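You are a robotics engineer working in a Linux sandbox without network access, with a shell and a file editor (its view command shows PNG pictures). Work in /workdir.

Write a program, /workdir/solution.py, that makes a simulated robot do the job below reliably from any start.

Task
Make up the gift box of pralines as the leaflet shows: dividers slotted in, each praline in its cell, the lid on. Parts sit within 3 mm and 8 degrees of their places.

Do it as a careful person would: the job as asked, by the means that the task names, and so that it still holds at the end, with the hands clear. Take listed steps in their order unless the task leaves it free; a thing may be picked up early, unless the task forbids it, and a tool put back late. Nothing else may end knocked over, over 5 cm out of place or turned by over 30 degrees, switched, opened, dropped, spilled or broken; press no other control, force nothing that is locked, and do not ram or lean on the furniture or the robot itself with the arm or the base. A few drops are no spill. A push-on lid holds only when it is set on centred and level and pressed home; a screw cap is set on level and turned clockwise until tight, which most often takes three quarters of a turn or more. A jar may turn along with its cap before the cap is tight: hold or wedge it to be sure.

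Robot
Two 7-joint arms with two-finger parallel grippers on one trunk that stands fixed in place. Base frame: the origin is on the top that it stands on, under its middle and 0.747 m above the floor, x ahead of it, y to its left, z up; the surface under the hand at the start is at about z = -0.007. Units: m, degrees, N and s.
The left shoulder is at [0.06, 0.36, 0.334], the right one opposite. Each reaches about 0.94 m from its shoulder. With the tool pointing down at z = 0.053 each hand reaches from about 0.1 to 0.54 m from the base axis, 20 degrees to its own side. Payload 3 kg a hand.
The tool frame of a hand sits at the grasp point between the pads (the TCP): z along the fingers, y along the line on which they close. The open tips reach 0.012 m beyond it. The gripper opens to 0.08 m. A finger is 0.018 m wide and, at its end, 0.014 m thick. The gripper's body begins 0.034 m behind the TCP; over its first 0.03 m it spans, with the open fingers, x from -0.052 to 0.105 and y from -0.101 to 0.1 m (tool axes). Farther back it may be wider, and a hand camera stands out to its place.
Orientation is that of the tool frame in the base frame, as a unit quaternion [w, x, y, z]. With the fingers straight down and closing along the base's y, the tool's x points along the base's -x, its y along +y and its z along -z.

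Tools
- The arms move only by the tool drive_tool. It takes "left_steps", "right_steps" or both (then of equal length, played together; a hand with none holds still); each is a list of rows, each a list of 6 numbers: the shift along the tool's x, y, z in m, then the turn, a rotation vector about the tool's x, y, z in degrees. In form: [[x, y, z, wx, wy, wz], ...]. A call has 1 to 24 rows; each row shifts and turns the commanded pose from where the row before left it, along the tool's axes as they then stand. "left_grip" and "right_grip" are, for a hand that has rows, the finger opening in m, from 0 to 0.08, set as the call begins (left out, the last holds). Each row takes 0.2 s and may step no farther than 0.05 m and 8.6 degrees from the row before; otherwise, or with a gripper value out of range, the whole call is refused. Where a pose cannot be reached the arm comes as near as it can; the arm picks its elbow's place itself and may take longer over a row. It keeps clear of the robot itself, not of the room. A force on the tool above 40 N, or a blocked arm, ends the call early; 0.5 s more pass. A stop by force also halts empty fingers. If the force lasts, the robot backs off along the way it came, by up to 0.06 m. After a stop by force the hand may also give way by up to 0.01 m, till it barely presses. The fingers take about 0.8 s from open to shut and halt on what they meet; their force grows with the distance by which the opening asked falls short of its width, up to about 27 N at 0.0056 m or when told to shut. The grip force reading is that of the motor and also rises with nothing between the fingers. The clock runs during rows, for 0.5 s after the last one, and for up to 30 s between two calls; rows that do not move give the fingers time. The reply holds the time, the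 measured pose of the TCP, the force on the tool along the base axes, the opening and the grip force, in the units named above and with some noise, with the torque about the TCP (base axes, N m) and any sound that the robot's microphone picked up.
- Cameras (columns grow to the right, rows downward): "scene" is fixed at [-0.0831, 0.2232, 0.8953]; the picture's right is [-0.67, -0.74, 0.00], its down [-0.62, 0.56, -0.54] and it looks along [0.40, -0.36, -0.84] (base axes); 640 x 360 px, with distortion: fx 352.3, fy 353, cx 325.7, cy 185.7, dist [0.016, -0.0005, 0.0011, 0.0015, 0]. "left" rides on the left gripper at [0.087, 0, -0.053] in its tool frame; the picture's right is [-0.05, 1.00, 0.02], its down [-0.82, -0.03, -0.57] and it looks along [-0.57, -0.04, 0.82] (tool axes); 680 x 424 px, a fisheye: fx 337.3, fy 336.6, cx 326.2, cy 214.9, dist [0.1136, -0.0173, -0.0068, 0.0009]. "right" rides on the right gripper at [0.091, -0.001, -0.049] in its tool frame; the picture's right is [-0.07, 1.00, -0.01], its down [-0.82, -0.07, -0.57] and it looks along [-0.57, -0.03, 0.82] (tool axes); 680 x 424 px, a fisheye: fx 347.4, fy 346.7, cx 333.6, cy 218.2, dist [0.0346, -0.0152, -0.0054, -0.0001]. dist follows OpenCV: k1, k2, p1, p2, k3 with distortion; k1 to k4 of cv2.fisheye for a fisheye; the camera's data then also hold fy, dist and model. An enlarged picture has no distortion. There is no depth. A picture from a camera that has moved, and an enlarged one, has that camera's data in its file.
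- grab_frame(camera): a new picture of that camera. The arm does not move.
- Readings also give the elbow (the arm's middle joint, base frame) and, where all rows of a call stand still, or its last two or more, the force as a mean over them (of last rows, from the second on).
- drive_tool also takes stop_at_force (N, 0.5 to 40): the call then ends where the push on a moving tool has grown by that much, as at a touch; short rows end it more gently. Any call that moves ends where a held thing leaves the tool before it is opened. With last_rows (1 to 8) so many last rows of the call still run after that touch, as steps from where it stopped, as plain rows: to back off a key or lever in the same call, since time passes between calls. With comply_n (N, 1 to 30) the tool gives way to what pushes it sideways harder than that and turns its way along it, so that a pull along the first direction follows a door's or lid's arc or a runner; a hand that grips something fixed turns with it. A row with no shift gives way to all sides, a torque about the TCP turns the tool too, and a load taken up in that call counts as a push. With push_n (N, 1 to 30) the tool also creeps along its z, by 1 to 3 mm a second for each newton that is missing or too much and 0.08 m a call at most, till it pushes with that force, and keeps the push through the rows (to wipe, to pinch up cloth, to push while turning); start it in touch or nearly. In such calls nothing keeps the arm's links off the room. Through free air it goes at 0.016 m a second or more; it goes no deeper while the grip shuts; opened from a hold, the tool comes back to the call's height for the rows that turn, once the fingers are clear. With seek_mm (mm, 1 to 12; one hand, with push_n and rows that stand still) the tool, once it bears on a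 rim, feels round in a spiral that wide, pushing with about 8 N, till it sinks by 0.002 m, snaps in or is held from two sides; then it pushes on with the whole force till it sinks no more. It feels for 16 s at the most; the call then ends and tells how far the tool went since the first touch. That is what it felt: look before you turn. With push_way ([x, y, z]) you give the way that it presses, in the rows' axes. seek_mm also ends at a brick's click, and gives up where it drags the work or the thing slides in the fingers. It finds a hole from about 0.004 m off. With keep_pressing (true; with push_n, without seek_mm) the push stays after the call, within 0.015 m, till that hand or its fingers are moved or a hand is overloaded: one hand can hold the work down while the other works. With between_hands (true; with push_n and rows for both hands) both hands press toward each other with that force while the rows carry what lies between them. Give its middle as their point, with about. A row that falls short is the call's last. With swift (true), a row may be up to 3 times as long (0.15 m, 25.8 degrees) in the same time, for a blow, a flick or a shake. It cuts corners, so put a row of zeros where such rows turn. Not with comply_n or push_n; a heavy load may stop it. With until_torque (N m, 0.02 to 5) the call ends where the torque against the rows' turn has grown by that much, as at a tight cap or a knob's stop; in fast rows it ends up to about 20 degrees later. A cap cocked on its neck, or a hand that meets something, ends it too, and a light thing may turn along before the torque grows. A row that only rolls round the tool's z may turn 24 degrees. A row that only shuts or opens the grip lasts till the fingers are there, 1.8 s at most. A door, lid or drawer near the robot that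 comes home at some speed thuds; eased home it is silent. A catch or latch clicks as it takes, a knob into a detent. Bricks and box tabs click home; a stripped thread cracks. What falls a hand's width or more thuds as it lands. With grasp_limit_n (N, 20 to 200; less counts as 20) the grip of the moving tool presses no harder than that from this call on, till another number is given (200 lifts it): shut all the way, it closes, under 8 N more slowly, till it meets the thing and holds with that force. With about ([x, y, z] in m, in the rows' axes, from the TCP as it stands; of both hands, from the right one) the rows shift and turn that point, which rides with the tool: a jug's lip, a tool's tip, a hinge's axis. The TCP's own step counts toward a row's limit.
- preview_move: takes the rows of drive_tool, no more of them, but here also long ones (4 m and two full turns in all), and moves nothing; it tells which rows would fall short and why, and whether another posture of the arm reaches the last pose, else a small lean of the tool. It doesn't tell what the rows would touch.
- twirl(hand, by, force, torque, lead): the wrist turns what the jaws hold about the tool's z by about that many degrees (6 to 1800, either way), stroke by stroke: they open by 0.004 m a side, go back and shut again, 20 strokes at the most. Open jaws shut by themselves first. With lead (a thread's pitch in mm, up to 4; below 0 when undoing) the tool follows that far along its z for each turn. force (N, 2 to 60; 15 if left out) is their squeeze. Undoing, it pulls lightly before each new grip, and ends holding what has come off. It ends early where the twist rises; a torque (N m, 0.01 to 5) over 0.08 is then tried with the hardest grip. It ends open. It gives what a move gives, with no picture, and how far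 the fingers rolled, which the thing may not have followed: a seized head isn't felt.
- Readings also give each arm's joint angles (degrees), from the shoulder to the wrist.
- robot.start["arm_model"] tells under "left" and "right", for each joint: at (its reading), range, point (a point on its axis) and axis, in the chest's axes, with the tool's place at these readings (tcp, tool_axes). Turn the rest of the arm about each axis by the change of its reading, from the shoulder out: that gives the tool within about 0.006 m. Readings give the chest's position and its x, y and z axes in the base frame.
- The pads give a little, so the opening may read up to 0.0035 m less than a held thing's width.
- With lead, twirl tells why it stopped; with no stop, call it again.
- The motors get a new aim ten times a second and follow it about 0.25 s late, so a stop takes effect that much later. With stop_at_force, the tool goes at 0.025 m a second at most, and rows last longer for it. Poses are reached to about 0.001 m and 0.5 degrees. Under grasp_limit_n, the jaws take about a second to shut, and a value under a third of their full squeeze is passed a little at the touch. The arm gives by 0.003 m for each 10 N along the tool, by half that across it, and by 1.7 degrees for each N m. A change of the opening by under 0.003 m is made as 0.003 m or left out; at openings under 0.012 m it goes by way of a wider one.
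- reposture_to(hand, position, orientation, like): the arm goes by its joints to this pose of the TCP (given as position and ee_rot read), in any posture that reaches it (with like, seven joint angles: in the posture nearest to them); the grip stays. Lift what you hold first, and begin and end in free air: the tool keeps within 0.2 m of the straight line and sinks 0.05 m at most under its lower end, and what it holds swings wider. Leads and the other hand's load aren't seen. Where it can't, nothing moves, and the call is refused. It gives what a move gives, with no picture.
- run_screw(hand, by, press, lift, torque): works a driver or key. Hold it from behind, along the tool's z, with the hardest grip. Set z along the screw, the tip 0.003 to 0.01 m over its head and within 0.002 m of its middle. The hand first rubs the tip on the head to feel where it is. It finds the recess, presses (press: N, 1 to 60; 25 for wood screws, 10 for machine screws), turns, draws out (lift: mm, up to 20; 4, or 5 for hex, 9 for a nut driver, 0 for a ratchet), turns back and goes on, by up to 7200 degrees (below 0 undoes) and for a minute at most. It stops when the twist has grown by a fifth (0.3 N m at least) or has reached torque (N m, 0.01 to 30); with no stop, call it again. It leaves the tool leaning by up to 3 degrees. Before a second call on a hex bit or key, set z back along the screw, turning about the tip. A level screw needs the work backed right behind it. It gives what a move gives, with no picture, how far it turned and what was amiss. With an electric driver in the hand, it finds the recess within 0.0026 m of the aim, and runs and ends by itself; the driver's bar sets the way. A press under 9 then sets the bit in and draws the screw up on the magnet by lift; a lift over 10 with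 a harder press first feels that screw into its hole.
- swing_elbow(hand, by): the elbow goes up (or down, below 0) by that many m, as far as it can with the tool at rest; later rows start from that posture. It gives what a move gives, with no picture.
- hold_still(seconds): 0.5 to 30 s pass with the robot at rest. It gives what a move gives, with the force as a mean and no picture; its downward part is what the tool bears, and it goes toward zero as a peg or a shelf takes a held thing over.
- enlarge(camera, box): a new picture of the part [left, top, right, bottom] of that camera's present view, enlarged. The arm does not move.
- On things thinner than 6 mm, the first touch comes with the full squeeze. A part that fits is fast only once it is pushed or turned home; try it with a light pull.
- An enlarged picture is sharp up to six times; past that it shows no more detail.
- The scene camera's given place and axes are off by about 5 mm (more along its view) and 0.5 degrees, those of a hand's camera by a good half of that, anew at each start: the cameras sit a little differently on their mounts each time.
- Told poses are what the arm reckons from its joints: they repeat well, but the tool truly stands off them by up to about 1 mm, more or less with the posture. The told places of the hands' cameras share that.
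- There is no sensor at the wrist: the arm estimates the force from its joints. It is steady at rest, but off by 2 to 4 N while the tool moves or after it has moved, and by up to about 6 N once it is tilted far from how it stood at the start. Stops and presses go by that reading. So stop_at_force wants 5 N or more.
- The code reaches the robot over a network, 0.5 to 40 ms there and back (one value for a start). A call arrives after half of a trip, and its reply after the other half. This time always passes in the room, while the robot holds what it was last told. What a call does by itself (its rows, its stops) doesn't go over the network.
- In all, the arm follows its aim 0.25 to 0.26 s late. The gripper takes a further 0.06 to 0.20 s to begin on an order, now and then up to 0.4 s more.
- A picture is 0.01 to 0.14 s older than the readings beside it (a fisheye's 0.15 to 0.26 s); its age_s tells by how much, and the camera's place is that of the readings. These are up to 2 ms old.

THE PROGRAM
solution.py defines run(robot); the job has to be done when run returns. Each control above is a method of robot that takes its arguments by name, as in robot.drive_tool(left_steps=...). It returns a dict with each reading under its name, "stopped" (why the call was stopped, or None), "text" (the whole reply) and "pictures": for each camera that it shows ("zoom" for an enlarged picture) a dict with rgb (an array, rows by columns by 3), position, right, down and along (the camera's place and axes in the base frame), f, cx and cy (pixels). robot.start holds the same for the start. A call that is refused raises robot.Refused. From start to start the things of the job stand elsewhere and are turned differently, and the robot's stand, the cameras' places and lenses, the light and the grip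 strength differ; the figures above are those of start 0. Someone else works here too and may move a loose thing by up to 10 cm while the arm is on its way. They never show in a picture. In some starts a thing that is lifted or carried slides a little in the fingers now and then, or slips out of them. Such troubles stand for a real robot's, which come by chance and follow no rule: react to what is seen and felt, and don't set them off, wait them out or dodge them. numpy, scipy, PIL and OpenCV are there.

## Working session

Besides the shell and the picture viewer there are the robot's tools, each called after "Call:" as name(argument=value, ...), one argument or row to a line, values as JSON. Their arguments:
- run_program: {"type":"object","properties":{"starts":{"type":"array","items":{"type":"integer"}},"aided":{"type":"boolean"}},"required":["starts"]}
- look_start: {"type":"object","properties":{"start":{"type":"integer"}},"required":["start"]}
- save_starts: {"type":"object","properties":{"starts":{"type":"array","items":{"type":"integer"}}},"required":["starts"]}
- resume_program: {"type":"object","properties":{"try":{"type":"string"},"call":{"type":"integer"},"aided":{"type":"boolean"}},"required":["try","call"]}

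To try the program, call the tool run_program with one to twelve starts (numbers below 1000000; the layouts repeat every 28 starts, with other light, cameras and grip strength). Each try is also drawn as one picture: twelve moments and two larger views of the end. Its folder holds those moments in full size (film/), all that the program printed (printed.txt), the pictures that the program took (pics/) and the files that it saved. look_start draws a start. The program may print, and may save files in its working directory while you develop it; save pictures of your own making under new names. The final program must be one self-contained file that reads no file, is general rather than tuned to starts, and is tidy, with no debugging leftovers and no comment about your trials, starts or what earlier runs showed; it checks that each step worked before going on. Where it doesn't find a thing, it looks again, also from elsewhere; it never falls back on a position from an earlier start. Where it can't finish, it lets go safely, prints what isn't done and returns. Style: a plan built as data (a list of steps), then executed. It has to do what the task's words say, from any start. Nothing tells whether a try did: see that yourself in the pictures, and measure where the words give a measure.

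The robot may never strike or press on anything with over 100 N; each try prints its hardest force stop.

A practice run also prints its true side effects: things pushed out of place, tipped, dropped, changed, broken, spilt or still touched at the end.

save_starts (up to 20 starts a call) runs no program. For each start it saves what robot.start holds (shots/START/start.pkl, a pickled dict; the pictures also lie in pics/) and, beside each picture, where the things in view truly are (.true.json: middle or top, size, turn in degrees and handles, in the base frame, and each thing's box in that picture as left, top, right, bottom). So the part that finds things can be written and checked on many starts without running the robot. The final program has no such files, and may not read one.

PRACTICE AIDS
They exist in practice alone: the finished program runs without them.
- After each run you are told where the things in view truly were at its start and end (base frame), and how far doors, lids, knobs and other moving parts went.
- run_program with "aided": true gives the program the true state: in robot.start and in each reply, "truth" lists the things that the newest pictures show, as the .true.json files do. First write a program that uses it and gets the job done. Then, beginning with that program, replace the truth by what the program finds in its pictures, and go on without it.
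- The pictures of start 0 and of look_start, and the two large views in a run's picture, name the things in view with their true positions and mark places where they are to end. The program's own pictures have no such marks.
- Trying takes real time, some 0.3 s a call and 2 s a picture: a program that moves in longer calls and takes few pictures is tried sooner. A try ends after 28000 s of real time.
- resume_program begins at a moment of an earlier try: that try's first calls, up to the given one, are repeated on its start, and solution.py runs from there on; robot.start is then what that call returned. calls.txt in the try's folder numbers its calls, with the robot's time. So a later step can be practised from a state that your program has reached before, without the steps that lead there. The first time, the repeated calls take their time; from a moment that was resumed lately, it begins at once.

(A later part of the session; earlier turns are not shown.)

Call:
run_program(
  starts=[160,164,165,166,167,149,157,162],
  aided=true,
)

```text
start 160: the program ran to its end; ended at 1731 s after 1527 calls; force stops 1, the hardest at 40 N; side effects: pb short3 on the floor; picture: runs/044_start160/film.png
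truly, at the start (base frame, m): long praline box middle [0.22, -0.052, 0.002], turned 12.0 degrees; long gold divider middle [0.286, 0.236, 0.007], turned -92.0 degrees; short gold divider middle [0.22, 0.313, 0.007], turned -92.0 degrees; short gold divider middle [0.218, 0.276, 0.007], turned -92.0 degrees; short gold divider middle [0.216, 0.239, 0.007], turned -92.0 degrees; short gold divider middle [0.215, 0.202, 0.007], turned -92.0 degrees; short gold divider middle [0.213, 0.165, 0.007], turned -92.0 degrees; dark praline middle [0.414, -0.491, 0.01], turned -132.0 degrees; white praline middle [0.411, -0.386, 0.01], turned -5.0 degrees; cherry praline middle [0.429, -0.338, 0.01], turned -133.0 degrees; pistachio praline middle [0.362, -0.513, 0.01], turned 26.0 degrees; milk praline middle [0.488, -0.417, 0.01], turned 137.0 degrees; orange praline middle [0.476, -0.322, 0.01], turned -89.0 degrees; dark praline middle [0.37, -0.456, 0.01], turned 105.0 degrees; white praline middle [0.348, -0.397, 0.01], turned -42.0 degrees; cherry praline middle [0.441, -0.417, 0.01], turned -44.0 degrees
truly, at the end (base frame, m): long praline box middle [0.239, -0.081, 0.003], turned 5.0 degrees; long gold divider middle [0.395, -0.152, -0.005], turned 158.0 degrees; short gold divider middle [0.22, 0.313, 0.007], turned -93.0 degrees; short gold divider middle [0.214, 0.292, 0.002], turned 0.0 degrees; short gold divider middle [0.217, 0.238, 0.007], turned -92.0 degrees; short gold divider middle [0.332, -0.165, -0.004], turned -114.0 degrees; dark praline middle [0.414, -0.491, 0.01], turned -132.0 degrees; white praline middle [0.411, -0.386, 0.01], turned -5.0 degrees; cherry praline middle [0.429, -0.338, 0.01], turned -133.0 degrees; pistachio praline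 middle [0.362, -0.513, 0.01], turned 26.0 degrees; milk praline middle [0.488, -0.417, 0.01], turned 137.0 degrees; orange praline middle [0.476, -0.322, 0.01], turned -89.0 degrees; dark praline middle [0.37, -0.456, 0.01], turned 105.0 degrees; white praline middle [0.348, -0.397, 0.01], turned -42.0 degrees; cherry praline middle [0.441, -0.417, 0.01], turned -44.0 degrees; pistachio praline middle [0.354, -0.346, 0.01], turned 95.0 degrees

start 164: the program ran to its end; ended at 1292 s after 1081 calls; force stops 2, the hardest at 50 N; side effects: none; picture: runs/044_start164/film.png
truly, at the start (base frame, m): long praline box middle [0.333, -0.199, 0.004], turned 4.0 degrees; long gold divider middle [0.238, 0.11, 0.01], turned -98.0 degrees; short gold divider middle [0.175, 0.199, 0.01], turned -98.0 degrees; short gold divider middle [0.17, 0.16, 0.01], turned -98.0 degrees; short gold divider middle [0.165, 0.12, 0.01], turned -98.0 degrees; short gold divider middle [0.159, 0.081, 0.01], turned -98.0 degrees; short gold divider middle [0.154, 0.042, 0.01], turned -98.0 degrees; dark praline middle [0.334, -0.536, 0.013], turned -32.0 degrees; white praline middle [0.305, -0.567, 0.013], turned 179.0 degrees; cherry praline middle [0.305, -0.417, 0.013], turned -44.0 degrees; pistachio praline middle [0.284, -0.459, 0.013], turned -8.0 degrees; milk praline middle [0.351, -0.624, 0.013], turned 18.0 degrees; orange praline middle [0.296, -0.504, 0.013], turned -89.0 degrees; dark praline middle [0.399, -0.512, 0.013], turned -147.0 degrees; white praline middle [0.244, -0.585, 0.013], turned 9.0 degrees; cherry praline middle [0.343, -0.486, 0.013], turned 129.0 degrees
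truly, at the end (base frame, m): long praline box middle [0.347, -0.205, 0.006], turned 87.0 degrees; long gold divider middle [0.347, -0.205, 0.008], turned 88.0 degrees; short gold divider middle [0.175, 0.199, 0.01], turned -98.0 degrees; short gold divider middle [0.33, -0.115, -0.003], turned -53.0 degrees; short gold divider middle [0.345, -0.246, 0.008], turned -92.0 degrees; short gold divider middle [0.35, -0.122, 0.009], turned 87.0 degrees; short gold divider middle [0.343, -0.288, 0.007], turned 87.0 degrees; dark praline middle [0.334, -0.536, 0.013], turned -32.0 degrees; white praline middle [0.305, -0.567, 0.013], turned 179.0 degrees; cherry praline middle [0.299, -0.433, 0.013], turned -19.0 degrees; pistachio praline middle [0.284, -0.459, 0.013], turned -8.0 degrees; milk praline middle [0.351, -0.624, 0.013], turned 18.0 degrees; orange praline middle [0.296, -0.504, 0.013], turned -89.0 degrees; dark praline middle [0.399, -0.512, 0.013], turned -147.0 degrees; white praline middle [0.244, -0.585, 0.013], turned 9.0 degrees; cherry praline middle [0.343, -0.486, 0.013], turned 129.0 degrees

start 165: the program ran to its end; ended at 1615 s after 1352 calls; force stops 4, the hardest at 62 N; side effects: none; picture: runs/044_start165/film.png
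truly, at the start (base frame, m): long praline box middle [0.279, -0.035, 0.002], turned 53.0 degrees; long gold divider middle [0.327, 0.267, 0.008], turned -93.0 degrees; short gold divider middle [0.258, 0.347, 0.008], turned -93.0 degrees; short gold divider middle [0.256, 0.309, 0.008], turned -93.0 degrees; short gold divider middle [0.255, 0.27, 0.008], turned -93.0 degrees; short gold divider middle [0.253, 0.232, 0.008], turned -93.0 degrees; short gold divider middle [0.251, 0.193, 0.008], turned -93.0 degrees; dark praline middle [0.376, -0.446, 0.01], turned 64.0 degrees; white praline middle [0.391, -0.277, 0.01], turned -179.0 degrees; cherry praline middle [0.318, -0.396, 0.01], turned 23.0 degrees; pistachio praline middle [0.421, -0.451, 0.01], turned -101.0 degrees; milk praline middle [0.29, -0.352, 0.01], turned -127.0 degrees; orange praline middle [0.43, -0.39, 0.01], turned 165.0 degrees; dark praline middle [0.368, -0.337, 0.01], turned -13.0 degrees; white praline middle [0.295, -0.464, 0.01], turned 166.0 degrees; cherry praline middle [0.383, -0.393, 0.01], turned -156.0 degrees
truly, at the end (base frame, m): long praline box middle [0.453, 0.442, 0.021], turned 151.0 degrees; long gold divider middle [0.297, -0.209, 0.001], turned -109.0 degrees; short gold divider middle [0.258, 0.346, 0.008], turned -93.0 degrees; short gold divider middle [0.237, 0.329, 0.002], turned -9.0 degrees; short gold divider middle [0.242, 0.273, 0.005], turned 60.0 degrees; short gold divider middle [0.253, 0.231, 0.008], turned -93.0 degrees; short gold divider middle [0.341, -0.14, -0.005], turned -21.0 degrees; dark praline middle [0.376, -0.446, 0.01], turned 64.0 degrees; white praline middle [0.391, -0.277, 0.01], turned -179.0 degrees; cherry praline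 middle [0.318, -0.396, 0.01], turned 23.0 degrees; pistachio praline middle [0.421, -0.451, 0.01], turned -101.0 degrees; milk praline middle [0.29, -0.352, 0.01], turned -127.0 degrees; orange praline middle [0.43, -0.39, 0.01], turned 165.0 degrees; dark praline middle [0.368, -0.337, 0.01], turned -13.0 degrees; white praline middle [0.295, -0.464, 0.01], turned 166.0 degrees; cherry praline middle [0.383, -0.393, 0.01], turned -156.0 degrees

start 166: the program ran to its end; ended at 1399 s after 1340 calls; force stops 2, the hardest at 40 N; side effects: none; picture: runs/044_start166/film.png
truly, at the start (base frame, m): long praline box middle [0.293, -0.046, 0.002], turned -88.0 degrees; long gold divider middle [0.349, 0.239, 0.008], turned -80.0 degrees; short gold divider middle [0.265, 0.302, 0.008], turned -80.0 degrees; short gold divider middle [0.272, 0.265, 0.008], turned -80.0 degrees; short gold divider middle [0.279, 0.227, 0.008], turned -80.0 degrees; short gold divider middle [0.285, 0.189, 0.008], turned -80.0 degrees; short gold divider middle [0.292, 0.152, 0.008], turned -80.0 degrees; dark praline middle [0.284, -0.314, 0.01], turned -156.0 degrees; white praline middle [0.385, -0.433, 0.01], turned -124.0 degrees; cherry praline middle [0.316, -0.433, 0.01], turned 168.0 degrees; pistachio praline middle [0.291, -0.369, 0.01], turned 143.0 degrees; milk praline middle [0.378, -0.498, 0.01], turned 68.0 degrees; orange praline middle [0.266, -0.419, 0.01], turned -31.0 degrees; dark praline middle [0.327, -0.488, 0.01], turned 116.0 degrees; white praline middle [0.262, -0.484, 0.01], turned -117.0 degrees; cherry praline middle [0.231, -0.378, 0.01], turned -141.0 degrees
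truly, at the end (base frame, m): long praline box middle [0.225, -0.051, 0.002], turned -94.0 degrees; long gold divider middle [0.39, -0.032, 0.0], turned -79.0 degrees; short gold divider middle [0.266, 0.301, 0.008], turned -80.0 degrees; short gold divider middle [0.272, 0.263, 0.008], turned -80.0 degrees; short gold divider middle [0.279, 0.226, 0.008], turned -80.0 degrees; short gold divider middle [0.281, 0.217, 0.008], turned -80.0 degrees; short gold divider middle [0.292, 0.151, 0.008], turned -80.0 degrees; dark praline middle [0.284, -0.314, 0.01], turned -156.0 degrees; white praline middle [0.385, -0.433, 0.01], turned -124.0 degrees; cherry praline middle [0.316, -0.433, 0.01], turned 168.0 degrees; pistachio praline middle [0.291, -0.369, 0.01], turned 143.0 degrees; milk praline middle [0.378, -0.498, 0.01], turned 68.0 degrees; orange praline middle [0.266, -0.419, 0.01], turned -31.0 degrees; dark praline middle [0.327, -0.488, 0.01], turned 116.0 degrees; white praline middle [0.262, -0.484, 0.01], turned -117.0 degrees; cherry praline middle [0.231, -0.378, 0.01], turned -141.0 degrees

start 167: the program ran to its end; ended at 772 s after 610 calls; force stops 0; side effects: none; picture: runs/044_start167/film.png
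truly, at the start (base frame, m): long praline box middle [0.298, 0.109, 0.003], turned 172.0 degrees; long gold divider middle [0.452, 0.363, 0.009], turned -90.0 degrees; short gold divider middle [0.379, 0.441, 0.009], turned -90.0 degrees; short gold divider middle [0.379, 0.402, 0.009], turned -90.0 degrees; short gold divider middle [0.379, 0.363, 0.009], turned -90.0 degrees; short gold divider middle [0.379, 0.324, 0.009], turned -90.0 degrees; short gold divider middle [0.379, 0.285, 0.009], turned -90.0 degrees; dark praline middle [0.243, -0.269, 0.012], turned -172.0 degrees; white praline middle [0.362, -0.167, 0.012], turned -74.0 degrees; cherry praline middle [0.238, -0.183, 0.012], turned 15.0 degrees; pistachio praline middle [0.355, -0.347, 0.012], turned 176.0 degrees; milk praline middle [0.242, -0.223, 0.012], turned -3.0 degrees; orange praline middle [0.323, -0.24, 0.012], turned -156.0 degrees; dark praline middle [0.305, -0.17, 0.012], turned -146.0 degrees; white praline middle [0.339, -0.297, 0.012], turned 90.0 degrees; cherry praline middle [0.229, -0.342, 0.012], turned 23.0 degrees
truly, at the end (base frame, m): long praline box middle [0.299, 0.114, 0.003], turned 172.0 degrees; long gold divider middle [0.299, 0.114, 0.005], turned 171.0 degrees; short gold divider middle [0.298, 0.114, 0.005], turned 172.0 degrees; short gold divider middle [0.258, 0.121, 0.005], turned 172.0 degrees; short gold divider middle [0.38, 0.102, 0.005], turned -8.0 degrees; short gold divider middle [0.339, 0.108, 0.005], turned -8.0 degrees; short gold divider middle [0.218, 0.126, 0.005], turned -8.0 degrees; dark praline middle [0.243, -0.269, 0.012], turned -172.0 degrees; white praline middle [0.362, -0.167, 0.012], turned -74.0 degrees; cherry praline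 middle [0.238, -0.183, 0.012], turned 15.0 degrees; pistachio praline middle [0.355, -0.347, 0.012], turned 176.0 degrees; milk praline middle [0.242, -0.223, 0.012], turned -3.0 degrees; orange praline middle [0.323, -0.24, 0.012], turned -156.0 degrees; dark praline middle [0.305, -0.17, 0.012], turned -146.0 degrees; white praline middle [0.339, -0.297, 0.012], turned 90.0 degrees; cherry praline middle [0.229, -0.342, 0.012], turned 23.0 degrees

start 149: the program ran to its end; ended at 1463 s after 1330 calls; force stops 0; side effects: none; picture: runs/044_start149/film.png
truly, at the start (base frame, m): long praline box middle [0.282, 0.018, 0.002], turned -170.0 degrees; long gold divider middle [0.328, 0.24, 0.007], turned -84.0 degrees; short gold divider middle [0.249, 0.31, 0.007], turned -84.0 degrees; short gold divider middle [0.253, 0.272, 0.007], turned -84.0 degrees; short gold divider middle [0.256, 0.233, 0.007], turned -84.0 degrees; short gold divider middle [0.26, 0.195, 0.007], turned -84.0 degrees; short gold divider middle [0.264, 0.157, 0.007], turned -84.0 degrees; dark praline middle [0.234, -0.144, 0.01], turned 165.0 degrees; white praline middle [0.344, -0.272, 0.01], turned 165.0 degrees; cherry praline middle [0.245, -0.328, 0.01], turned -41.0 degrees; pistachio praline middle [0.343, -0.324, 0.01], turned -162.0 degrees; milk praline middle [0.288, -0.32, 0.01], turned 61.0 degrees; orange praline middle [0.242, -0.277, 0.01], turned 104.0 degrees; dark praline middle [0.335, -0.147, 0.01], turned 96.0 degrees; white praline middle [0.283, -0.256, 0.01], turned 32.0 degrees; cherry praline middle [0.321, -0.231, 0.01], turned 16.0 degrees
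truly, at the end (base frame, m): long praline box middle [0.388, 0.215, 0.015], turned -37.0 degrees; long gold divider middle [0.388, 0.215, 0.015], turned 127.0 degrees; short gold divider middle [0.249, 0.31, 0.007], turned -85.0 degrees; short gold divider middle [0.252, 0.272, 0.007], turned -85.0 degrees; short gold divider middle [0.268, 0.235, 0.007], turned -85.0 degrees; short gold divider middle [0.277, 0.172, 0.002], turned 4.0 degrees; short gold divider middle [0.441, 0.112, -0.006], turned -44.0 degrees; dark praline middle [0.234, -0.144, 0.01], turned 165.0 degrees; white praline middle [0.344, -0.272, 0.01], turned 165.0 degrees; cherry praline middle [0.245, -0.328, 0.01], turned -41.0 degrees; milk praline middle [0.288, -0.32, 0.01], turned 61.0 degrees; orange praline middle [0.242, -0.277, 0.01], turned 104.0 degrees; dark praline middle [0.335, -0.147, 0.01], turned 96.0 degrees; white praline middle [0.283, -0.256, 0.01], turned 32.0 degrees; pistachio praline middle [0.236, -0.233, 0.01], turned -61.0 degrees; orange praline middle [0.293, -0.156, 0.01], turned 145.0 degrees

start 157: the program ran to its end; ended at 982 s after 763 calls; force stops 1, the hardest at 40 N; side effects: none; picture: runs/044_start157/film.png
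truly, at the start (base frame, m): long praline box middle [0.349, -0.084, -0.001], turned -2.0 degrees; long gold divider middle [0.289, 0.222, 0.004], turned -100.0 degrees; short gold divider middle [0.233, 0.307, 0.004], turned -100.0 degrees; short gold divider middle [0.227, 0.271, 0.004], turned -100.0 degrees; short gold divider middle [0.221, 0.234, 0.004], turned -100.0 degrees; short gold divider middle [0.214, 0.197, 0.004], turned -100.0 degrees; short gold divider middle [0.208, 0.161, 0.004], turned -100.0 degrees; dark praline middle [0.373, -0.344, 0.006], turned 51.0 degrees; white praline middle [0.458, -0.452, 0.006], turned -22.0 degrees; cherry praline middle [0.393, -0.437, 0.006], turned 1.0 degrees; pistachio praline middle [0.432, -0.363, 0.006], turned -22.0 degrees; milk praline middle [0.42, -0.407, 0.006], turned 177.0 degrees; orange praline middle [0.48, -0.391, 0.006], turned -172.0 degrees; dark praline middle [0.352, -0.29, 0.006], turned 80.0 degrees; white praline middle [0.333, -0.341, 0.006], turned 161.0 degrees; cherry praline middle [0.399, -0.303, 0.006], turned -174.0 degrees
truly, at the end (base frame, m): long praline box middle [0.349, -0.078, -0.001], turned -2.0 degrees; long gold divider middle [0.349, -0.078, 0.0], turned -2.0 degrees; short gold divider middle [0.349, -0.079, 0.0], turned -2.0 degrees; short gold divider middle [0.388, -0.08, 0.0], turned 178.0 degrees; short gold divider middle [0.31, -0.077, 0.0], turned -2.0 degrees; short gold divider middle [0.427, -0.081, 0.0], turned -2.0 degrees; short gold divider middle [0.271, -0.075, 0.0], turned 178.0 degrees; dark praline middle [0.373, -0.344, 0.006], turned 51.0 degrees; white praline middle [0.458, -0.452, 0.006], turned -22.0 degrees; cherry praline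 middle [0.393, -0.437, 0.006], turned 1.0 degrees; pistachio praline middle [0.432, -0.363, 0.006], turned -22.0 degrees; milk praline middle [0.42, -0.407, 0.006], turned 177.0 degrees; orange praline middle [0.48, -0.391, 0.006], turned -172.0 degrees; dark praline middle [0.352, -0.29, 0.006], turned 80.0 degrees; white praline middle [0.333, -0.341, 0.006], turned 161.0 degrees; cherry praline middle [0.399, -0.303, 0.006], turned -174.0 degrees

start 162: the program ran to its end; ended at 1290 s after 1079 calls; force stops 1, the hardest at 40 N; side effects: pb short2 on the floor; picture: runs/044_start162/film.png
truly, at the start (base frame, m): long praline box middle [0.249, -0.193, 0.005], turned -124.0 degrees; long gold divider middle [0.244, 0.128, 0.011], turned -97.0 degrees; short gold divider middle [0.183, 0.21, 0.011], turned -97.0 degrees; short gold divider middle [0.179, 0.173, 0.011], turned -97.0 degrees; short gold divider middle [0.175, 0.136, 0.011], turned -97.0 degrees; short gold divider middle [0.171, 0.099, 0.011], turned -97.0 degrees; short gold divider middle [0.166, 0.062, 0.011], turned -97.0 degrees; dark praline middle [0.242, -0.441, 0.013], turned -45.0 degrees; white praline middle [0.266, -0.537, 0.013], turned -126.0 degrees; cherry praline middle [0.332, -0.505, 0.013], turned -161.0 degrees; pistachio praline middle [0.21, -0.574, 0.013], turned 15.0 degrees; milk praline middle [0.342, -0.561, 0.013], turned -138.0 degrees; orange praline middle [0.294, -0.416, 0.013], turned -146.0 degrees; dark praline middle [0.206, -0.485, 0.013], turned 22.0 degrees; white praline middle [0.252, -0.597, 0.013], turned -145.0 degrees; cherry praline middle [0.301, -0.564, 0.013], turned -107.0 degrees
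truly, at the end (base frame, m): long praline box middle [0.267, -0.171, 0.005], turned -123.0 degrees; long gold divider middle [0.267, -0.171, 0.007], turned 57.0 degrees; short gold divider middle [0.38, -0.02, 0.003], turned 50.0 degrees; short gold divider middle [0.267, -0.171, 0.007], turned -123.0 degrees; short gold divider middle [0.311, -0.105, 0.007], turned 57.0 degrees; short gold divider middle [0.289, -0.138, 0.007], turned -123.0 degrees; dark praline middle [0.242, -0.441, 0.013], turned -45.0 degrees; white praline middle [0.266, -0.537, 0.013], turned -126.0 degrees; cherry praline middle [0.332, -0.505, 0.013], turned -161.0 degrees; pistachio praline middle [0.21, -0.574, 0.013], turned 15.0 degrees; milk praline middle [0.342, -0.561, 0.013], turned -138.0 degrees; orange praline middle [0.294, -0.416, 0.013], turned -146.0 degrees; dark praline middle [0.206, -0.485, 0.013], turned 22.0 degrees; white praline middle [0.252, -0.597, 0.013], turned -145.0 degrees; cherry praline middle [0.301, -0.564, 0.013], turned -107.0 degrees; pistachio praline middle [0.263, -0.479, 0.013], turned -63.0 degrees
```

```bash
cd /workdir; cat src/h_plan.py src/i_job.py
```

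```text
# ---------------------------------------------------------------- the plan

# holds: places along the part at which it may be held, and tips: the finger tips' height on it (mm);
# turns, seat_turns: the turns of the hand at which it is taken and put in; gape, width: the opening
# before the grip and in it; slack: the freedom of its fit as its seat is checked; play: how far to the
# side and upward of their places its corners may then be seen (mm).
Kind = namedtuple("Kind", "body shape holds tips turns seat_turns gape width slack play")
KINDS = {
    "long divider": Kind(LONG, divider_shape(LONG), (-60, -80, -20, 20), 4, (0, 180), (0, 180), 0.02, 0.003,
                         (0.3, 2, 0, 0.5, 0, 1, 0), (2.8, 3)),
    "short divider": Kind(SHORT, divider_shape(SHORT), (18, -18), 4, (0, 180), (0, 180), 0.02, 0.003,
                          (0.3, 2, 0, 0.5, 0, 2.6, 0), (2.8, 3)),
    "lid": Kind(LID, lid_shape, (0,), 36, (90, 270), (0, 180), 0.045, 0.023, (2, 2, 3, 2, 1, 0.7, 0), (6, 8)),
    **{flavour: Kind(PRALINE, praline_shape(flavour), (0,), 14, range(0, 360, 10), (45, 135, 225, 315), 0.0335, 0.0249,
                     (1.5, 1.5, 0.3, 0, 0, 0, 0), (2.2, 4)) for flavour in FLAVOURS}}

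# The leaflet's view from above, and the order in which it has the pralines put in.
FROM_ABOVE = (("orange", "milk", "pistachio", "cherry", "white", "dark"),
              ("dark", "white", "cherry", "pistachio", "milk", "orange"))
FILLING_ORDER = ("white", "dark", "pistachio", "cherry", "orange", "milk")

# What goes into the box; a seat is (x, y, z, yaw) in the box's frame.
Item = namedtuple("Item", "name seat")
DIVIDERS = [Item("long divider", (0, 0, FLOOR, 0)), *(Item("short divider", (k * CELL, 0, FLOOR, 90)) for k in (-2, 2, -1, 1, 0))]
PRALINES = [Item(flavour, ((row.index(flavour) - 2.5) * CELL, (0.5 - k) * CELL, FLOOR, 0))
            for flavour in FILLING_ORDER for k, row in enumerate(FROM_ABOVE)]

Step = namedtuple("Step", "action item")


def make_plan():
    """The steps in the leaflet's order; before the lid hides them, the pralines are looked over once more."""
    return [*(Step("put", item) for item in DIVIDERS + PRALINES),
            *(Step("look_over", item) for item in sorted(PRALINES, key=lambda item: item.seat)),
            Step("put", Item("lid", (0, 0, FLANGE[1, 2], 0)))]


# ---------------------------------------------------------------- keeping track of the work

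HIGH, RISE = 0.38, 0.045
REST = np.array([-35.0, -25, 0, 140, 0, 65, -35])
AHEAD, LEFT, RIGHT = (0.35, 0.08), (0.38, 0.36), (0.3, -0.25)
LOOKOUTS = (AHEAD, LEFT, RIGHT, (0.55, 0.2), (0.45, -0.4), (0.3, 0.55), (0.25, -0.5), (0.55, -0.1))


class Part:
    def __init__(self, name, pose, scale):
        self.name, self.kind, self.pose, self.body = name, KINDS[name], pose, KINDS[name].body * scale


def level(pose):
    return flat(*pose[:3, 3], yaw_of(pose))


class Bench:
    """The two hands, and where the things were last seen."""

    def __init__(self, robot):
        self.hands = [Hand(robot, side) for side in ("left", "right")]
        self.hand = self.hands[0]
        self.table, self.scale, self.tray, self.box_lost = 0.0, 1.0, RIGHT, False
        self.box = self.rack = self.leaflet = self.stray = None
        self.loose, self.racked, self.done = [], dict.fromkeys(range(len(RACK_SEATS))), []

    def sized(self, pose):
        return frame(pose[:3, 3] * self.scale, pose[:3, :3])

    def seat(self, item):
        return self.sized(flat(*item.seat))

    def other(self, hand):
        return self.hands[hand is self.hands[0]]

    def things(self, but=None):
        """The box and the parts in and round it, but for one, as (pose, blocks)."""
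        parts = [(part.pose, part.name) for part in self.loose if part is not but]
        parts += [(self.box @ self.seat(item), item.name) for item in self.done]
        things = [(pose, np.array([KINDS[name].body] + [BOW] * (name == "lid"))) for pose, name in parts]
        return [(pose, blocks * self.scale) for pose, blocks in [(self.box, BOX_SIDES), *things] if pose is not None]

    def room(self, hand, beside=None):
        """What an arm has to keep clear of; the other arm is at rest by the time it works, unless its posture is given."""
        things = [(pose, [body * self.scale]) for pose, body in ((self.box, block(131, 51, 0, 17.5)), (self.rack, BOARD)) if pose is not None]
        if self.leaflet is not None:
            things.append((self.leaflet.pose @ LEAFLET_FACE, [LEAFLET * self.leaflet.scale * [1.02, 1.02, 35]]))
        if beside is None:
            beside = self.other(hand).posture if hand is self.hand else REST
        return Room(hand.side, beside, self.table, things + self.things(), hand.balked)

    def take_up(self, hand):
        """Work with this hand from now on; the other one goes out of the way."""
        if hand is not self.hand:
            self.hand.travel(REST, self.room(self.hand))
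            self.hand = hand
        if hand.mount is hand.told_mount and hand.held is None:
            hand.calibrate()

    def handiest(self, hand, poses, rise, bias=0, beside=None):
        """The awkwardness, the posture and the number of the pose that a hand gets over most easily; bias favours the first poses."""
        room, best = self.room(hand, beside), (np.inf, None, None)
        for k, pose in enumerate(poses):
            if bias * k > best[0]:
                break
            q, cost = room.stances(pose, rise)
            cost += bias * k + length(q - hand.posture) / 100
            if cost.min(initial=np.inf) < best[0]:
                best = cost.min(), q[cost.argmin()], k
        return best

    def go_over(self, poses, rise, bias=0):
        """Bring the hand over one of the poses, and tell its number."""
        for _ in range(4):
            _, posture, k = self.handiest(self.hand, poses, rise, bias)
            if posture is not None and self.hand.travel(posture, self.room(self.hand)):
                return k
        raise Setback(f"the {self.hand.side} hand does not get over the place")

    def send_over(self, poses, rise, bias=0):
        """The same, with whichever empty hand does it more easily."""
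        costs = [np.inf if hand.held else self.handiest(hand, poses, rise, bias)[0] + (hand is not self.hand) for hand in self.hands]
        if min(costs) == np.inf:
            raise Setback("no hand gets over the place")
        self.take_up(self.hands[np.argmin(costs)])
        return self.go_over(poses, rise, bias)

    def view(self, place, distance, yaws=range(-90, 91, 30), leans=(-3, -15)):
        """A picture of a place, as a rule from nearly straight above it."""
        cameras = [flat(*place[:2], self.table, yaw) @ DOWN @ turned(1, lean) @ turned(2, 90) @ frame((0, 0.15 * distance, -distance))
                   for yaw in yaws for lean in leans]
        self.send_over(cameras @ inverse(self.hand.mount), 0)
        self.hand.grip(0.08)
        shot = self.hand.look()
        if self.leaflet is not None:
            shot.screens.append((self.leaflet.pose @ LEAFLET_FACE, [LEAFLET * self.leaflet.scale]))
        return shot

    def views(self, places, distances=()):
        """Pictures, from high up unless distances are given: first of the given places, then all over the table."""
        for place, distance in zip(itertools.chain(places, LOOKOUTS), itertools.chain(distances, itertools.repeat(0.45))):
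            try:
                yield self.view(place, distance), place
            except Setback as setback:
                print(f"A view was left out: {setback}.")

    def on_table(self, fit):
        return flat(*fit.pose[:2, 3], self.table, yaw_of(fit.pose))

    def survey(self):
        for hand in self.hands:
            hand.move(raised(hand.pose, max(HIGH - hand.pose[2, 3], 0)))
        self.take_up(self.other(self.hand))
        fits = []
        for y in (-0.17, -0.35, 0.02):
            fits.append(find_leaflet(self.view((0.56, y), 0.58, (0,), (-28, -33)), self.table - 0.005))
            if is_good(fits[-1], 0.53):
                break
        self.leaflet = best_of(fits)
        self.find_box()
        self.find_dividers()
        self.find_lid()
        self.find_pralines()

    def find_box(self):
        """Find the box; the first time, two views of it also give the things' scale and the table's height."""
        for shot, place in self.views([] if self.box is None else [self.box[:2, 3]]):
            fit = find_flat(shot, BOX_STENCIL, box_outline, 0.012, self.table, self.scale, place, 0.25)
            if not is_good(fit, 0.35):
                continue
            heights, guesses = [], [fit.pose @ frame((k * CELL, 0, 0)) for k in (0, 1, -1)]
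            fit = best_of(track([shot], box_outline, guess, fit.scale, [4, 4, 4, 0.3, 0.3, 2, 0.02]) for guess in guesses)
            for distance in (0.45, 0.22)[self.box is not None:]:
                shot = self.view(fit.pose[:2, 3], distance)
                shot = self.hand.look_closer(shot, carry(fit.pose, corners_of(FLANGE) * fit.scale))
                fit = track([shot], box_shape, level(fit.pose), fit.scale, [4, 4, 10, 0.4, 0.4, 1, 0])
                heights.append((shot.eye[2], (shot.eye[2] - fit.pose[2, 3]) / fit.scale))
            if not is_good(fit, 0.45):
                continue
            if self.box is None:
                self.scale, self.table = np.polyfit(*np.transpose(heights)[::-1], 1)
            about_face = self.box is not None and self.box[:3, 0] @ fit.pose[:3, 0] < 0
            self.box, self.box_lost = self.on_table(fit) @ turned(2, 180 * about_face), False
            return
        raise Setback("the box was not found")

    def find_dividers(self):
        seats, known = list(self.racked), self.rack
        for shot, place in self.views([LEFT if known is None else known[:2, 3]]):
            scope = (place, 0.3, range(0, 360, 4)) if known is None else (known[:2, 3], 0.12, yaw_of(known) + np.arange(-32, 33, 4))
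            fit = find_flat(shot, rack_stencil(seats), rack_shape(seats), 0.014, self.table, self.scale, *scope)
            if is_good(fit, 0.42):
                self.loose = [part for part in self.loose if "divider" not in part.name]
                self.rack = self.on_table(fit)
                self.racked = {k: Part("short divider" if k else "long divider", self.rack @ self.sized(RACK_SEATS[k]), self.scale) for k in seats}
                self.loose += self.racked.values()
                return
        raise Setback("the dividers were not found")

    def note_rack(self, pose):
        self.rack = level(pose)
        for k, divider in self.racked.items():
            divider.pose = level(pose @ self.sized(RACK_SEATS[k]))

    def find_lid(self):
        for shot, place in self.views([part.pose[:2, 3] for part in self.loose if part.name == "lid"] or [LEFT]):
            fit = find_flat(shot, LID_STENCIL, lid_shape, 0.03, self.table, self.scale, place, 0.33)
            if is_good(fit, 0.7):
                self.loose = [part for part in self.loose if part.name != "lid"] + [Part("lid", self.on_table(fit), self.scale)]
                return
        raise Setback("the lid was not found")

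    def find_pralines(self):
        """Look for the pralines that are left, but for a stray one: round the tray and, failing any, all over the table."""
        flavours = [item.name for item in PRALINES if item not in self.done]
        others = [part for part in self.loose if part.name not in FLAVOURS or part is self.stray]
        screens, sightings = [(self.box, [block(127, 47, 0, 31) * self.scale])], []
        if self.stray:
            flavours.remove(self.stray.name)
            screens.append((self.stray.pose, [1.1 * self.stray.body]))
        places = (np.add(self.tray, shift) for shift in ((0, 0), (-0.03, 0.03), (0.05, -0.05), (0.05, 0.05)))
        for count, (shot, place) in enumerate(self.views(places, (0.45, 0.3, 0.3, 0.3))):
            shot.screens += screens
            sightings += sight_pralines(shot, self.table + TRAY_FLOOR, self.scale, place, 0.75 * (shot.eye[2] - self.table))
            found = deal_flavours(sightings, flavours)
            self.loose = others + [Part(name, pose, self.scale) for name, pose, _ in found]
            self.tray = np.median([pose[:2, 3] for _, pose, _ in found] or [self.tray], 0)
            sure = sum(sureness > 0.52 for _, _, sureness in found)
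            if count > 0 and sure == len(flavours) or count > 2 and sure:
                return

    def strike_off(self, part):
        self.loose = [other for other in self.loose if other is not part]
        self.racked = {k: divider for k, divider in self.racked.items() if divider is not part}


# ---------------------------------------------------------------- taking a part and putting it in

ALONG_PADS = np.array([1, 0, 1, 0, 1, 0])
LEANS = (0, 12, -10, 22, -18, 32, 42, -26, 50)


def hold(along, tips, lean):
    """The tool's pose in the frame of a part that it holds across its length, with the finger tips at a height."""
    tool = DOWN @ turned(1, lean) @ frame((0, 0, -6 * MM))
    lowest = carry(tool, np.array([[7.5, 0, 12.4], [-7.5, 0, 12.4]]) * MM)[:, 2].min()
    return frame((along, 0, tips - lowest)) @ tool


class Packer(Bench):
    def __init__(self, robot):
        super().__init__(robot)
        self.drawn = set()

    def holds(self, kind, lean):
        return [hold(along * MM * self.scale, kind.tips * MM * self.scale, lean) for along in kind.holds]

    def finger_room(self, part, tool, others):
        """How far the open fingers stay from the pralines round a part."""
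        middles = [pose[:3, 3] + [0, 0, 0.02] for pose in others if apart(pose, part.pose)[0] > 0.015]
        local = np.abs(carry(inverse(tool), np.reshape(middles, (-1, 3))))
        beyond = np.abs(local[:, :2] - [0, part.kind.gape * self.scale / 2 + 0.007]) - [0.009, 0.007]
        return length(np.maximum(beyond, 0)).min(initial=1) - 0.013 * self.scale

    def choose(self, item):
        """The handiest way to put an item in: the part, the hand, its pose in the part's frame and its posture."""
        kind, seat = KINDS[item.name], self.box @ self.seat(item)
        parts = [self.stray] if self.stray else [part for part in self.loose if part.name == item.name]
        pralines = [part.pose for part in self.loose if part.name in FLAVOURS]
        pralines += [self.box @ self.seat(done) for done in self.done if done.name in FLAVOURS]
        options = sorted(((abs(lean) / 12 + 0.4 * k + 0.5 * (hand is not self.hand), hand, grasp) for hand in self.hands
                          for lean in LEANS for k, grasp in enumerate(self.holds(kind, lean))), key=lambda option: option[0])
        least, best = np.inf, None
        for penalty, hand, grasp in options:
            if penalty + 1.5 > least:
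                break
            room = self.room(hand)
            ends, end_cost = map(np.concatenate, zip(*(room.stances(seat @ turned(2, kind.turns[0] + turn) @ grasp, RISE) for turn in kind.seat_turns)))
            if penalty + end_cost.min(initial=np.inf) + 1.5 >= least:
                continue
            for part, turn in itertools.product(parts, kind.turns):
                tool = part.pose @ turned(2, turn) @ grasp
                crowding = max(0.007 - self.finger_room(part, tool, pralines), 0) / 0.002
                q, cost = room.stances(tool, RISE)
                cost += penalty + crowding ** 2 + length(q - hand.posture) / 250 + (end_cost + length(q[:, None] - ends) / 120).min(1)
                if cost.min(initial=np.inf) < least:
                    least, best = cost.min(), (part, hand, turned(2, turn) @ grasp, q[cost.argmin()])
        if best is None:
            raise Setback(f"no hand reaches both a {item.name} and its place")
        return best

    def awkwardness(self, pose):
        """How awkward it is, at best, to hold a short divider at a pose."""
        kind, rooms = KINDS["short divider"], [Room(hand.side, REST, self.table, []) for hand in self.hands]
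        return min(abs(lean) / 12 + room.stances(pose @ turned(2, turn) @ grasp, RISE)[1].min(initial=30)
                   for lean in LEANS for grasp in self.holds(kind, lean) for turn in kind.turns for room in rooms)

    def make_room(self, name, carrier, seats):
        """Where the rack or the box stands too near the robot, draw it away, once, by the divider held in it."""
        def cost(shift):
            return max(self.awkwardness(carrier @ frame((shift, 0, 0)) @ self.sized(seat)) for seat in seats) + 60 * abs(shift)

        shift = 0 if name in self.drawn or not seats or cost(0) < 2.4 else min((0, 0.025, -0.025, 0.04, -0.04), key=cost)
        if shift:
            self.drawn.add(name)
            self.hand.move(frame(shift * carrier[:3, 0]) @ self.hand.aim, pace=0.003, stop_at_force=10)
        return carrier @ frame((shift, 0, 0))

    def draw_tray(self):
        """Where a praline stands too near the robot, draw the tray away, once, with the finger tips on a bare spot of it."""
        spots = np.array([part.pose[:3, 3] for part in self.loose if part.name in FLAVOURS and part is not self.stray])

        def room(shift):
            return (length(spots[:, None] + shift - FIXED_BALLS[:, :3]) - FIXED_BALLS[:, 3]).min()

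        if "tray" in self.drawn or len(spots) < 4 or room(0) > (0.05 if self.hand.balked else 0.034):
            return
        self.drawn.add("tray")
        clearance, fingers = self.room(self.hand).clearance, np.mgrid[-1:1:3j, -1:1:9j, 0:1:1j].T * [0.009, 0.03, 0]
        tools = sorted((flat(*np.mean(pair, 0), yaw) @ hold(0, 0, 0) for pair in itertools.combinations(spots, 2) for yaw in range(0, 360, 30)),
                       key=lambda tool: 0.1 * length(tool[:3, 3] - spots.mean(0)) - min(clearance(carry(tool, fingers)).min(), 0.015))[:12]
        tool = tools[self.send_over(tools, RISE, 0.3)]
        self.hand.grip(0)
        self.hand.move(raised(tool, -0.004), pace=0.004, stop_at_force=6)
        self.hand.move(raised(self.hand.aim, -0.005), frame(max(rings((30, -5)), key=room)) @ self.hand.aim, pace=0.003, stop_at_force=30)
        self.hand.move(raised(self.hand.aim, RISE))
        self.find_pralines()

    def see_part(self, shot, part):
        """Bring a loose part's pose up to date."""
        if part in self.racked.values():
            fit = track([shot], rack_shape(list(self.racked)), self.rack, self.scale, [3, 3, 1, 0.3, 0.3, 1, 0])
            if fit.score > 0.45:
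                return self.note_rack(fit.pose)
        else:
            fit = track([shot], part.kind.shape, part.pose, self.scale, [3, 3, 1.7, 0.3, 0.3, part.name not in FLAVOURS, 0], self.things(part))
            if fit.score > (0.4 if part is self.stray else 0.5):
                part.pose = level(fit.pose) if tilt_of(fit.pose) < 4 else fit.pose
                return
        raise Setback(f"the {part.name} is not where it was")

    def see_held(self, shot, lengthwise, margin):
        """Measure how the part lies in the hand: lengthwise it may be off by so many mm; a slide has to fit better by the margin."""
        hand = self.hand
        pivot = level(hand.grasp)
        shape = moved(hand.held.kind.shape, frame(inverse(pivot)[:3, 3] / self.scale, pivot[:3, :3].T))
        hand.in_hand = nudge(step_of(hand.in_hand @ hand.grasp) * ALONG_PADS) @ inverse(hand.grasp)
        slacks, least = [[lengthwise, 0.3, 0.7, 0.1, 0.4, 0.2, 0], [lengthwise, 0.3, 2.5, 0.1, 4, 0.2, 0]], 0.4
        if hand.held.name in FLAVOURS:
            slacks = [[0.1, 0.3, 1.5, 0.1, 1, 0, 0]]
        for fit in [track([shot], shape, shot.tool @ hand.in_hand @ pivot, self.scale, slack) for slack in slacks]:
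            if fit.score > least:
                hand.in_hand, least = inverse(shot.tool) @ fit.pose @ inverse(pivot), fit.score + margin

    def see_box(self, shot, *screens):
        """Until the box is full, its short dividers help to place it lengthwise."""
        full = all(item in self.done for item in PRALINES)
        shape = divided_box_shape([item.seat for item in self.done if item.name == "short divider" and not full])
        fit = track([shot], shape, self.box, self.scale, [2, 2, 1, 0.3, 0.3, 1, 0], [*self.things()[1:], *screens])
        self.box_lost = fit.score < np.interp(shot.eye[2] - self.table, (0.1, 0.22), (0.5, 0.34))
        if self.box_lost:
            raise Setback("the box is not where it was")
        self.box = level(fit.pose)
        return fit.pose

    def close_on(self, part, grasp):
        hand = self.hand
        if part.name in FLAVOURS:
            hand.pinch(part.kind.width * self.scale)
        else:
            hand.grip(0)
        if not hand.is_holding():
            self.stray = part
            raise Setback(f"the fingers missed the {part.name}")
        self.strike_off(part)
        hand.held, hand.grasp, hand.in_hand = part, grasp, inverse(hand.pose) @ part.pose

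    def lift(self):
        self.hand.move(raised(self.hand.aim, RISE), pace=0.01)
        if not self.hand.is_holding():
            raise Setback(f"the {self.hand.held.name} did not come up with the hand")

    def pick(self, item):
        if item.name in FLAVOURS and not self.stray:
            self.draw_tray()
        part, hand, grasp, posture = self.choose(item)
        self.take_up(hand)
        hand.grip(part.kind.gape * self.scale)
        if not hand.travel(posture, self.room(hand)):
            self.go_over([part.pose @ grasp], RISE)
        for rise in (RISE, 0.02):
            hand.move(raised(part.pose @ grasp, rise))
            self.see_part(hand.look(), part)
        hand.move(part.pose @ grasp, pace=0.005, stop_at_force=7)
        if apart(hand.pose, part.pose @ grasp)[0] > 0.003:
            raise Setback(f"the fingers met something over the {part.name}")
        from_rack, turn = part in self.racked.values(), turned(2, yaw_of(grasp) - part.kind.turns[0] - 180)
        part.pose = part.pose @ turn
        self.close_on(part, inverse(turn) @ grasp)
        if abs(hand.opening - part.kind.width) > 0.001 + 0.2 * part.kind.width:
            self.let_go()
            raise Setback(f"the {part.name} lay askew between the fingers")
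        if from_rack and part.name == "short divider":
            self.note_rack(self.make_room("rack", self.rack, [RACK_SEATS[k] for k in (1, 5) if k in self.racked]))
        self.lift()
        self.see_held(hand.look(), 1, 0.12)

    def way_in(self, part):
        """A part's poses in its seat's frame as it goes in.

        A divider's near end goes in first, up to the wall; then it is levelled and sunk with a wiggle.
        """
        rim = (RIM - FLOOR) * self.scale
        if part.name == "lid":
            return [frame((0, 0, height)) for height in (rim + 0.006, -0.001)]
        if part.name in FLAVOURS:
            return [frame((0.0012, 0, height)) for height in (rim + 0.006, 0.0018)]
        heel, up = frame((part.body[0, 0], 0, 0)), 7 if part.name == "short divider" else 3.5
        wiggle = [(1 - t, np.cos(4 * np.pi * t), 1.4 * np.sin(4 * np.pi * t)) for t in np.linspace(0, 1, 17)]
        return [frame((x * MM, y * MM, height)) @ heel @ turned(1, -lean) @ inverse(heel) for x, y, height, lean in (
            (2.2, 0, rim + 0.005, up), (2.2, 0, rim - 0.005, up), (2, 0, rim - 0.005, up), (-1, 0, rim - 0.005, up),
            *((-1.5, y, rim - 0.005, rest * up) for rest, _, y in wiggle),
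            *((-0.4 - 1.2 * x, y, rest * (rim - 0.004) - 0.001, 0) for rest, x, y in wiggle), (-0.3, 0, -0.001, 0))]

    def put_in(self, seat, *doubts):
        """Line the held part up by eye and lower it into its seat; tell how far short of it it ends."""
        hand, part = self.hand, self.hand.held
        box, way = self.box, self.way_in(part)
        for pose in (frame((0, 0, RISE)), way[0]):
            hand.move(box @ seat @ pose @ inverse(hand.in_hand), pace=0.01)
            shot = hand.look()
            self.see_held(shot, *doubts)
            box = self.see_box(shot, (shot.tool @ hand.in_hand, [part.body]))
        tools = box @ seat @ way @ inverse(hand.in_hand)
        hand.move(*tools, pace=0.002, stop_at_force=13 if "divider" in part.name else 7)
        if part.name == "lid" and hand.pose[2, 3] - tools[-1][2, 3] < 0.01:
            hand.move(raised(tools[-1], -0.008), pace=0.001, stop_at_force=20)
        if not hand.is_holding():
            raise Setback(f"the {part.name} slipped out")
        return (inverse(box @ seat) @ hand.pose @ hand.in_hand)[2, 3]

    def let_go(self):
        """Open the hand and draw it up; until it is seen in its seat, the part counts as stray."""
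        hand = self.hand
        if hand.held is not None:
            self.stray, hand.held = hand.held, None
            self.stray.pose = hand.pose @ hand.in_hand
            self.loose.append(self.stray)
        hand.grip(hand.opening + 0.01)
        hand.move(raised(hand.aim, RISE), pace=0.01)

    def place(self, item):
        hand, part = self.hand, self.hand.held
        seats = [self.seat(item) @ turned(2, turn) for turn in part.kind.seat_turns]
        seat = seats[self.go_over(self.box @ seats @ inverse(hand.in_hand), RISE)]
        shortfalls = (self.put_in(seat @ flat(0, np.radians(swing) * part.body[1, 0], 0, swing), *doubts)
                      for swing, *doubts in ((0, 0.1, 0.12), (0.45, 0.1, 0.04), (-0.45, 1, 0.04)))
        if all(shortfall > (0.006 if item.name in FLAVOURS else 0.004) for shortfall in shortfalls):
            raise Setback(f"the {part.name} did not go down into its place")
        if item.name == "long divider":
            self.box = self.make_room("box", self.box, [flat(x * CELL, 0, FLOOR, 90) for x in (-2.5, 2.5)])
        self.let_go()

    def check(self, item, lenience):
        """See whether the part that was let go sits in its seat, or a little off it."""
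        part, seat = self.stray, self.seat(item)
        shot = self.hand.look() if item.name in FLAVOURS else self.view(carry(self.box @ seat, (0, 0.09, 0)), 0.22)
        box, screens = (self.box, []) if item.name == "lid" else (self.see_box(shot), self.things(part))
        fit = track([shot], part.kind.shape, box @ seat, self.scale, part.kind.slack, screens)
        off = (carry(inverse(box @ seat) @ fit.pose, corners_of(part.body)) - corners_of(part.body)) / MM
        seated = np.less((length(off[:, :2]).max(), off[:, 2].max()), np.add(part.kind.play, lenience)).all()
        if fit.score < 0.4 or not (seated or item.name in FLAVOURS):
            raise Setback(f"the {part.name} does not sit in its place")
        part.pose = level(fit.pose)
        if seated:
            self.strike_off(part)
            self.stray = None
            self.done.append(item)
        return seated
```

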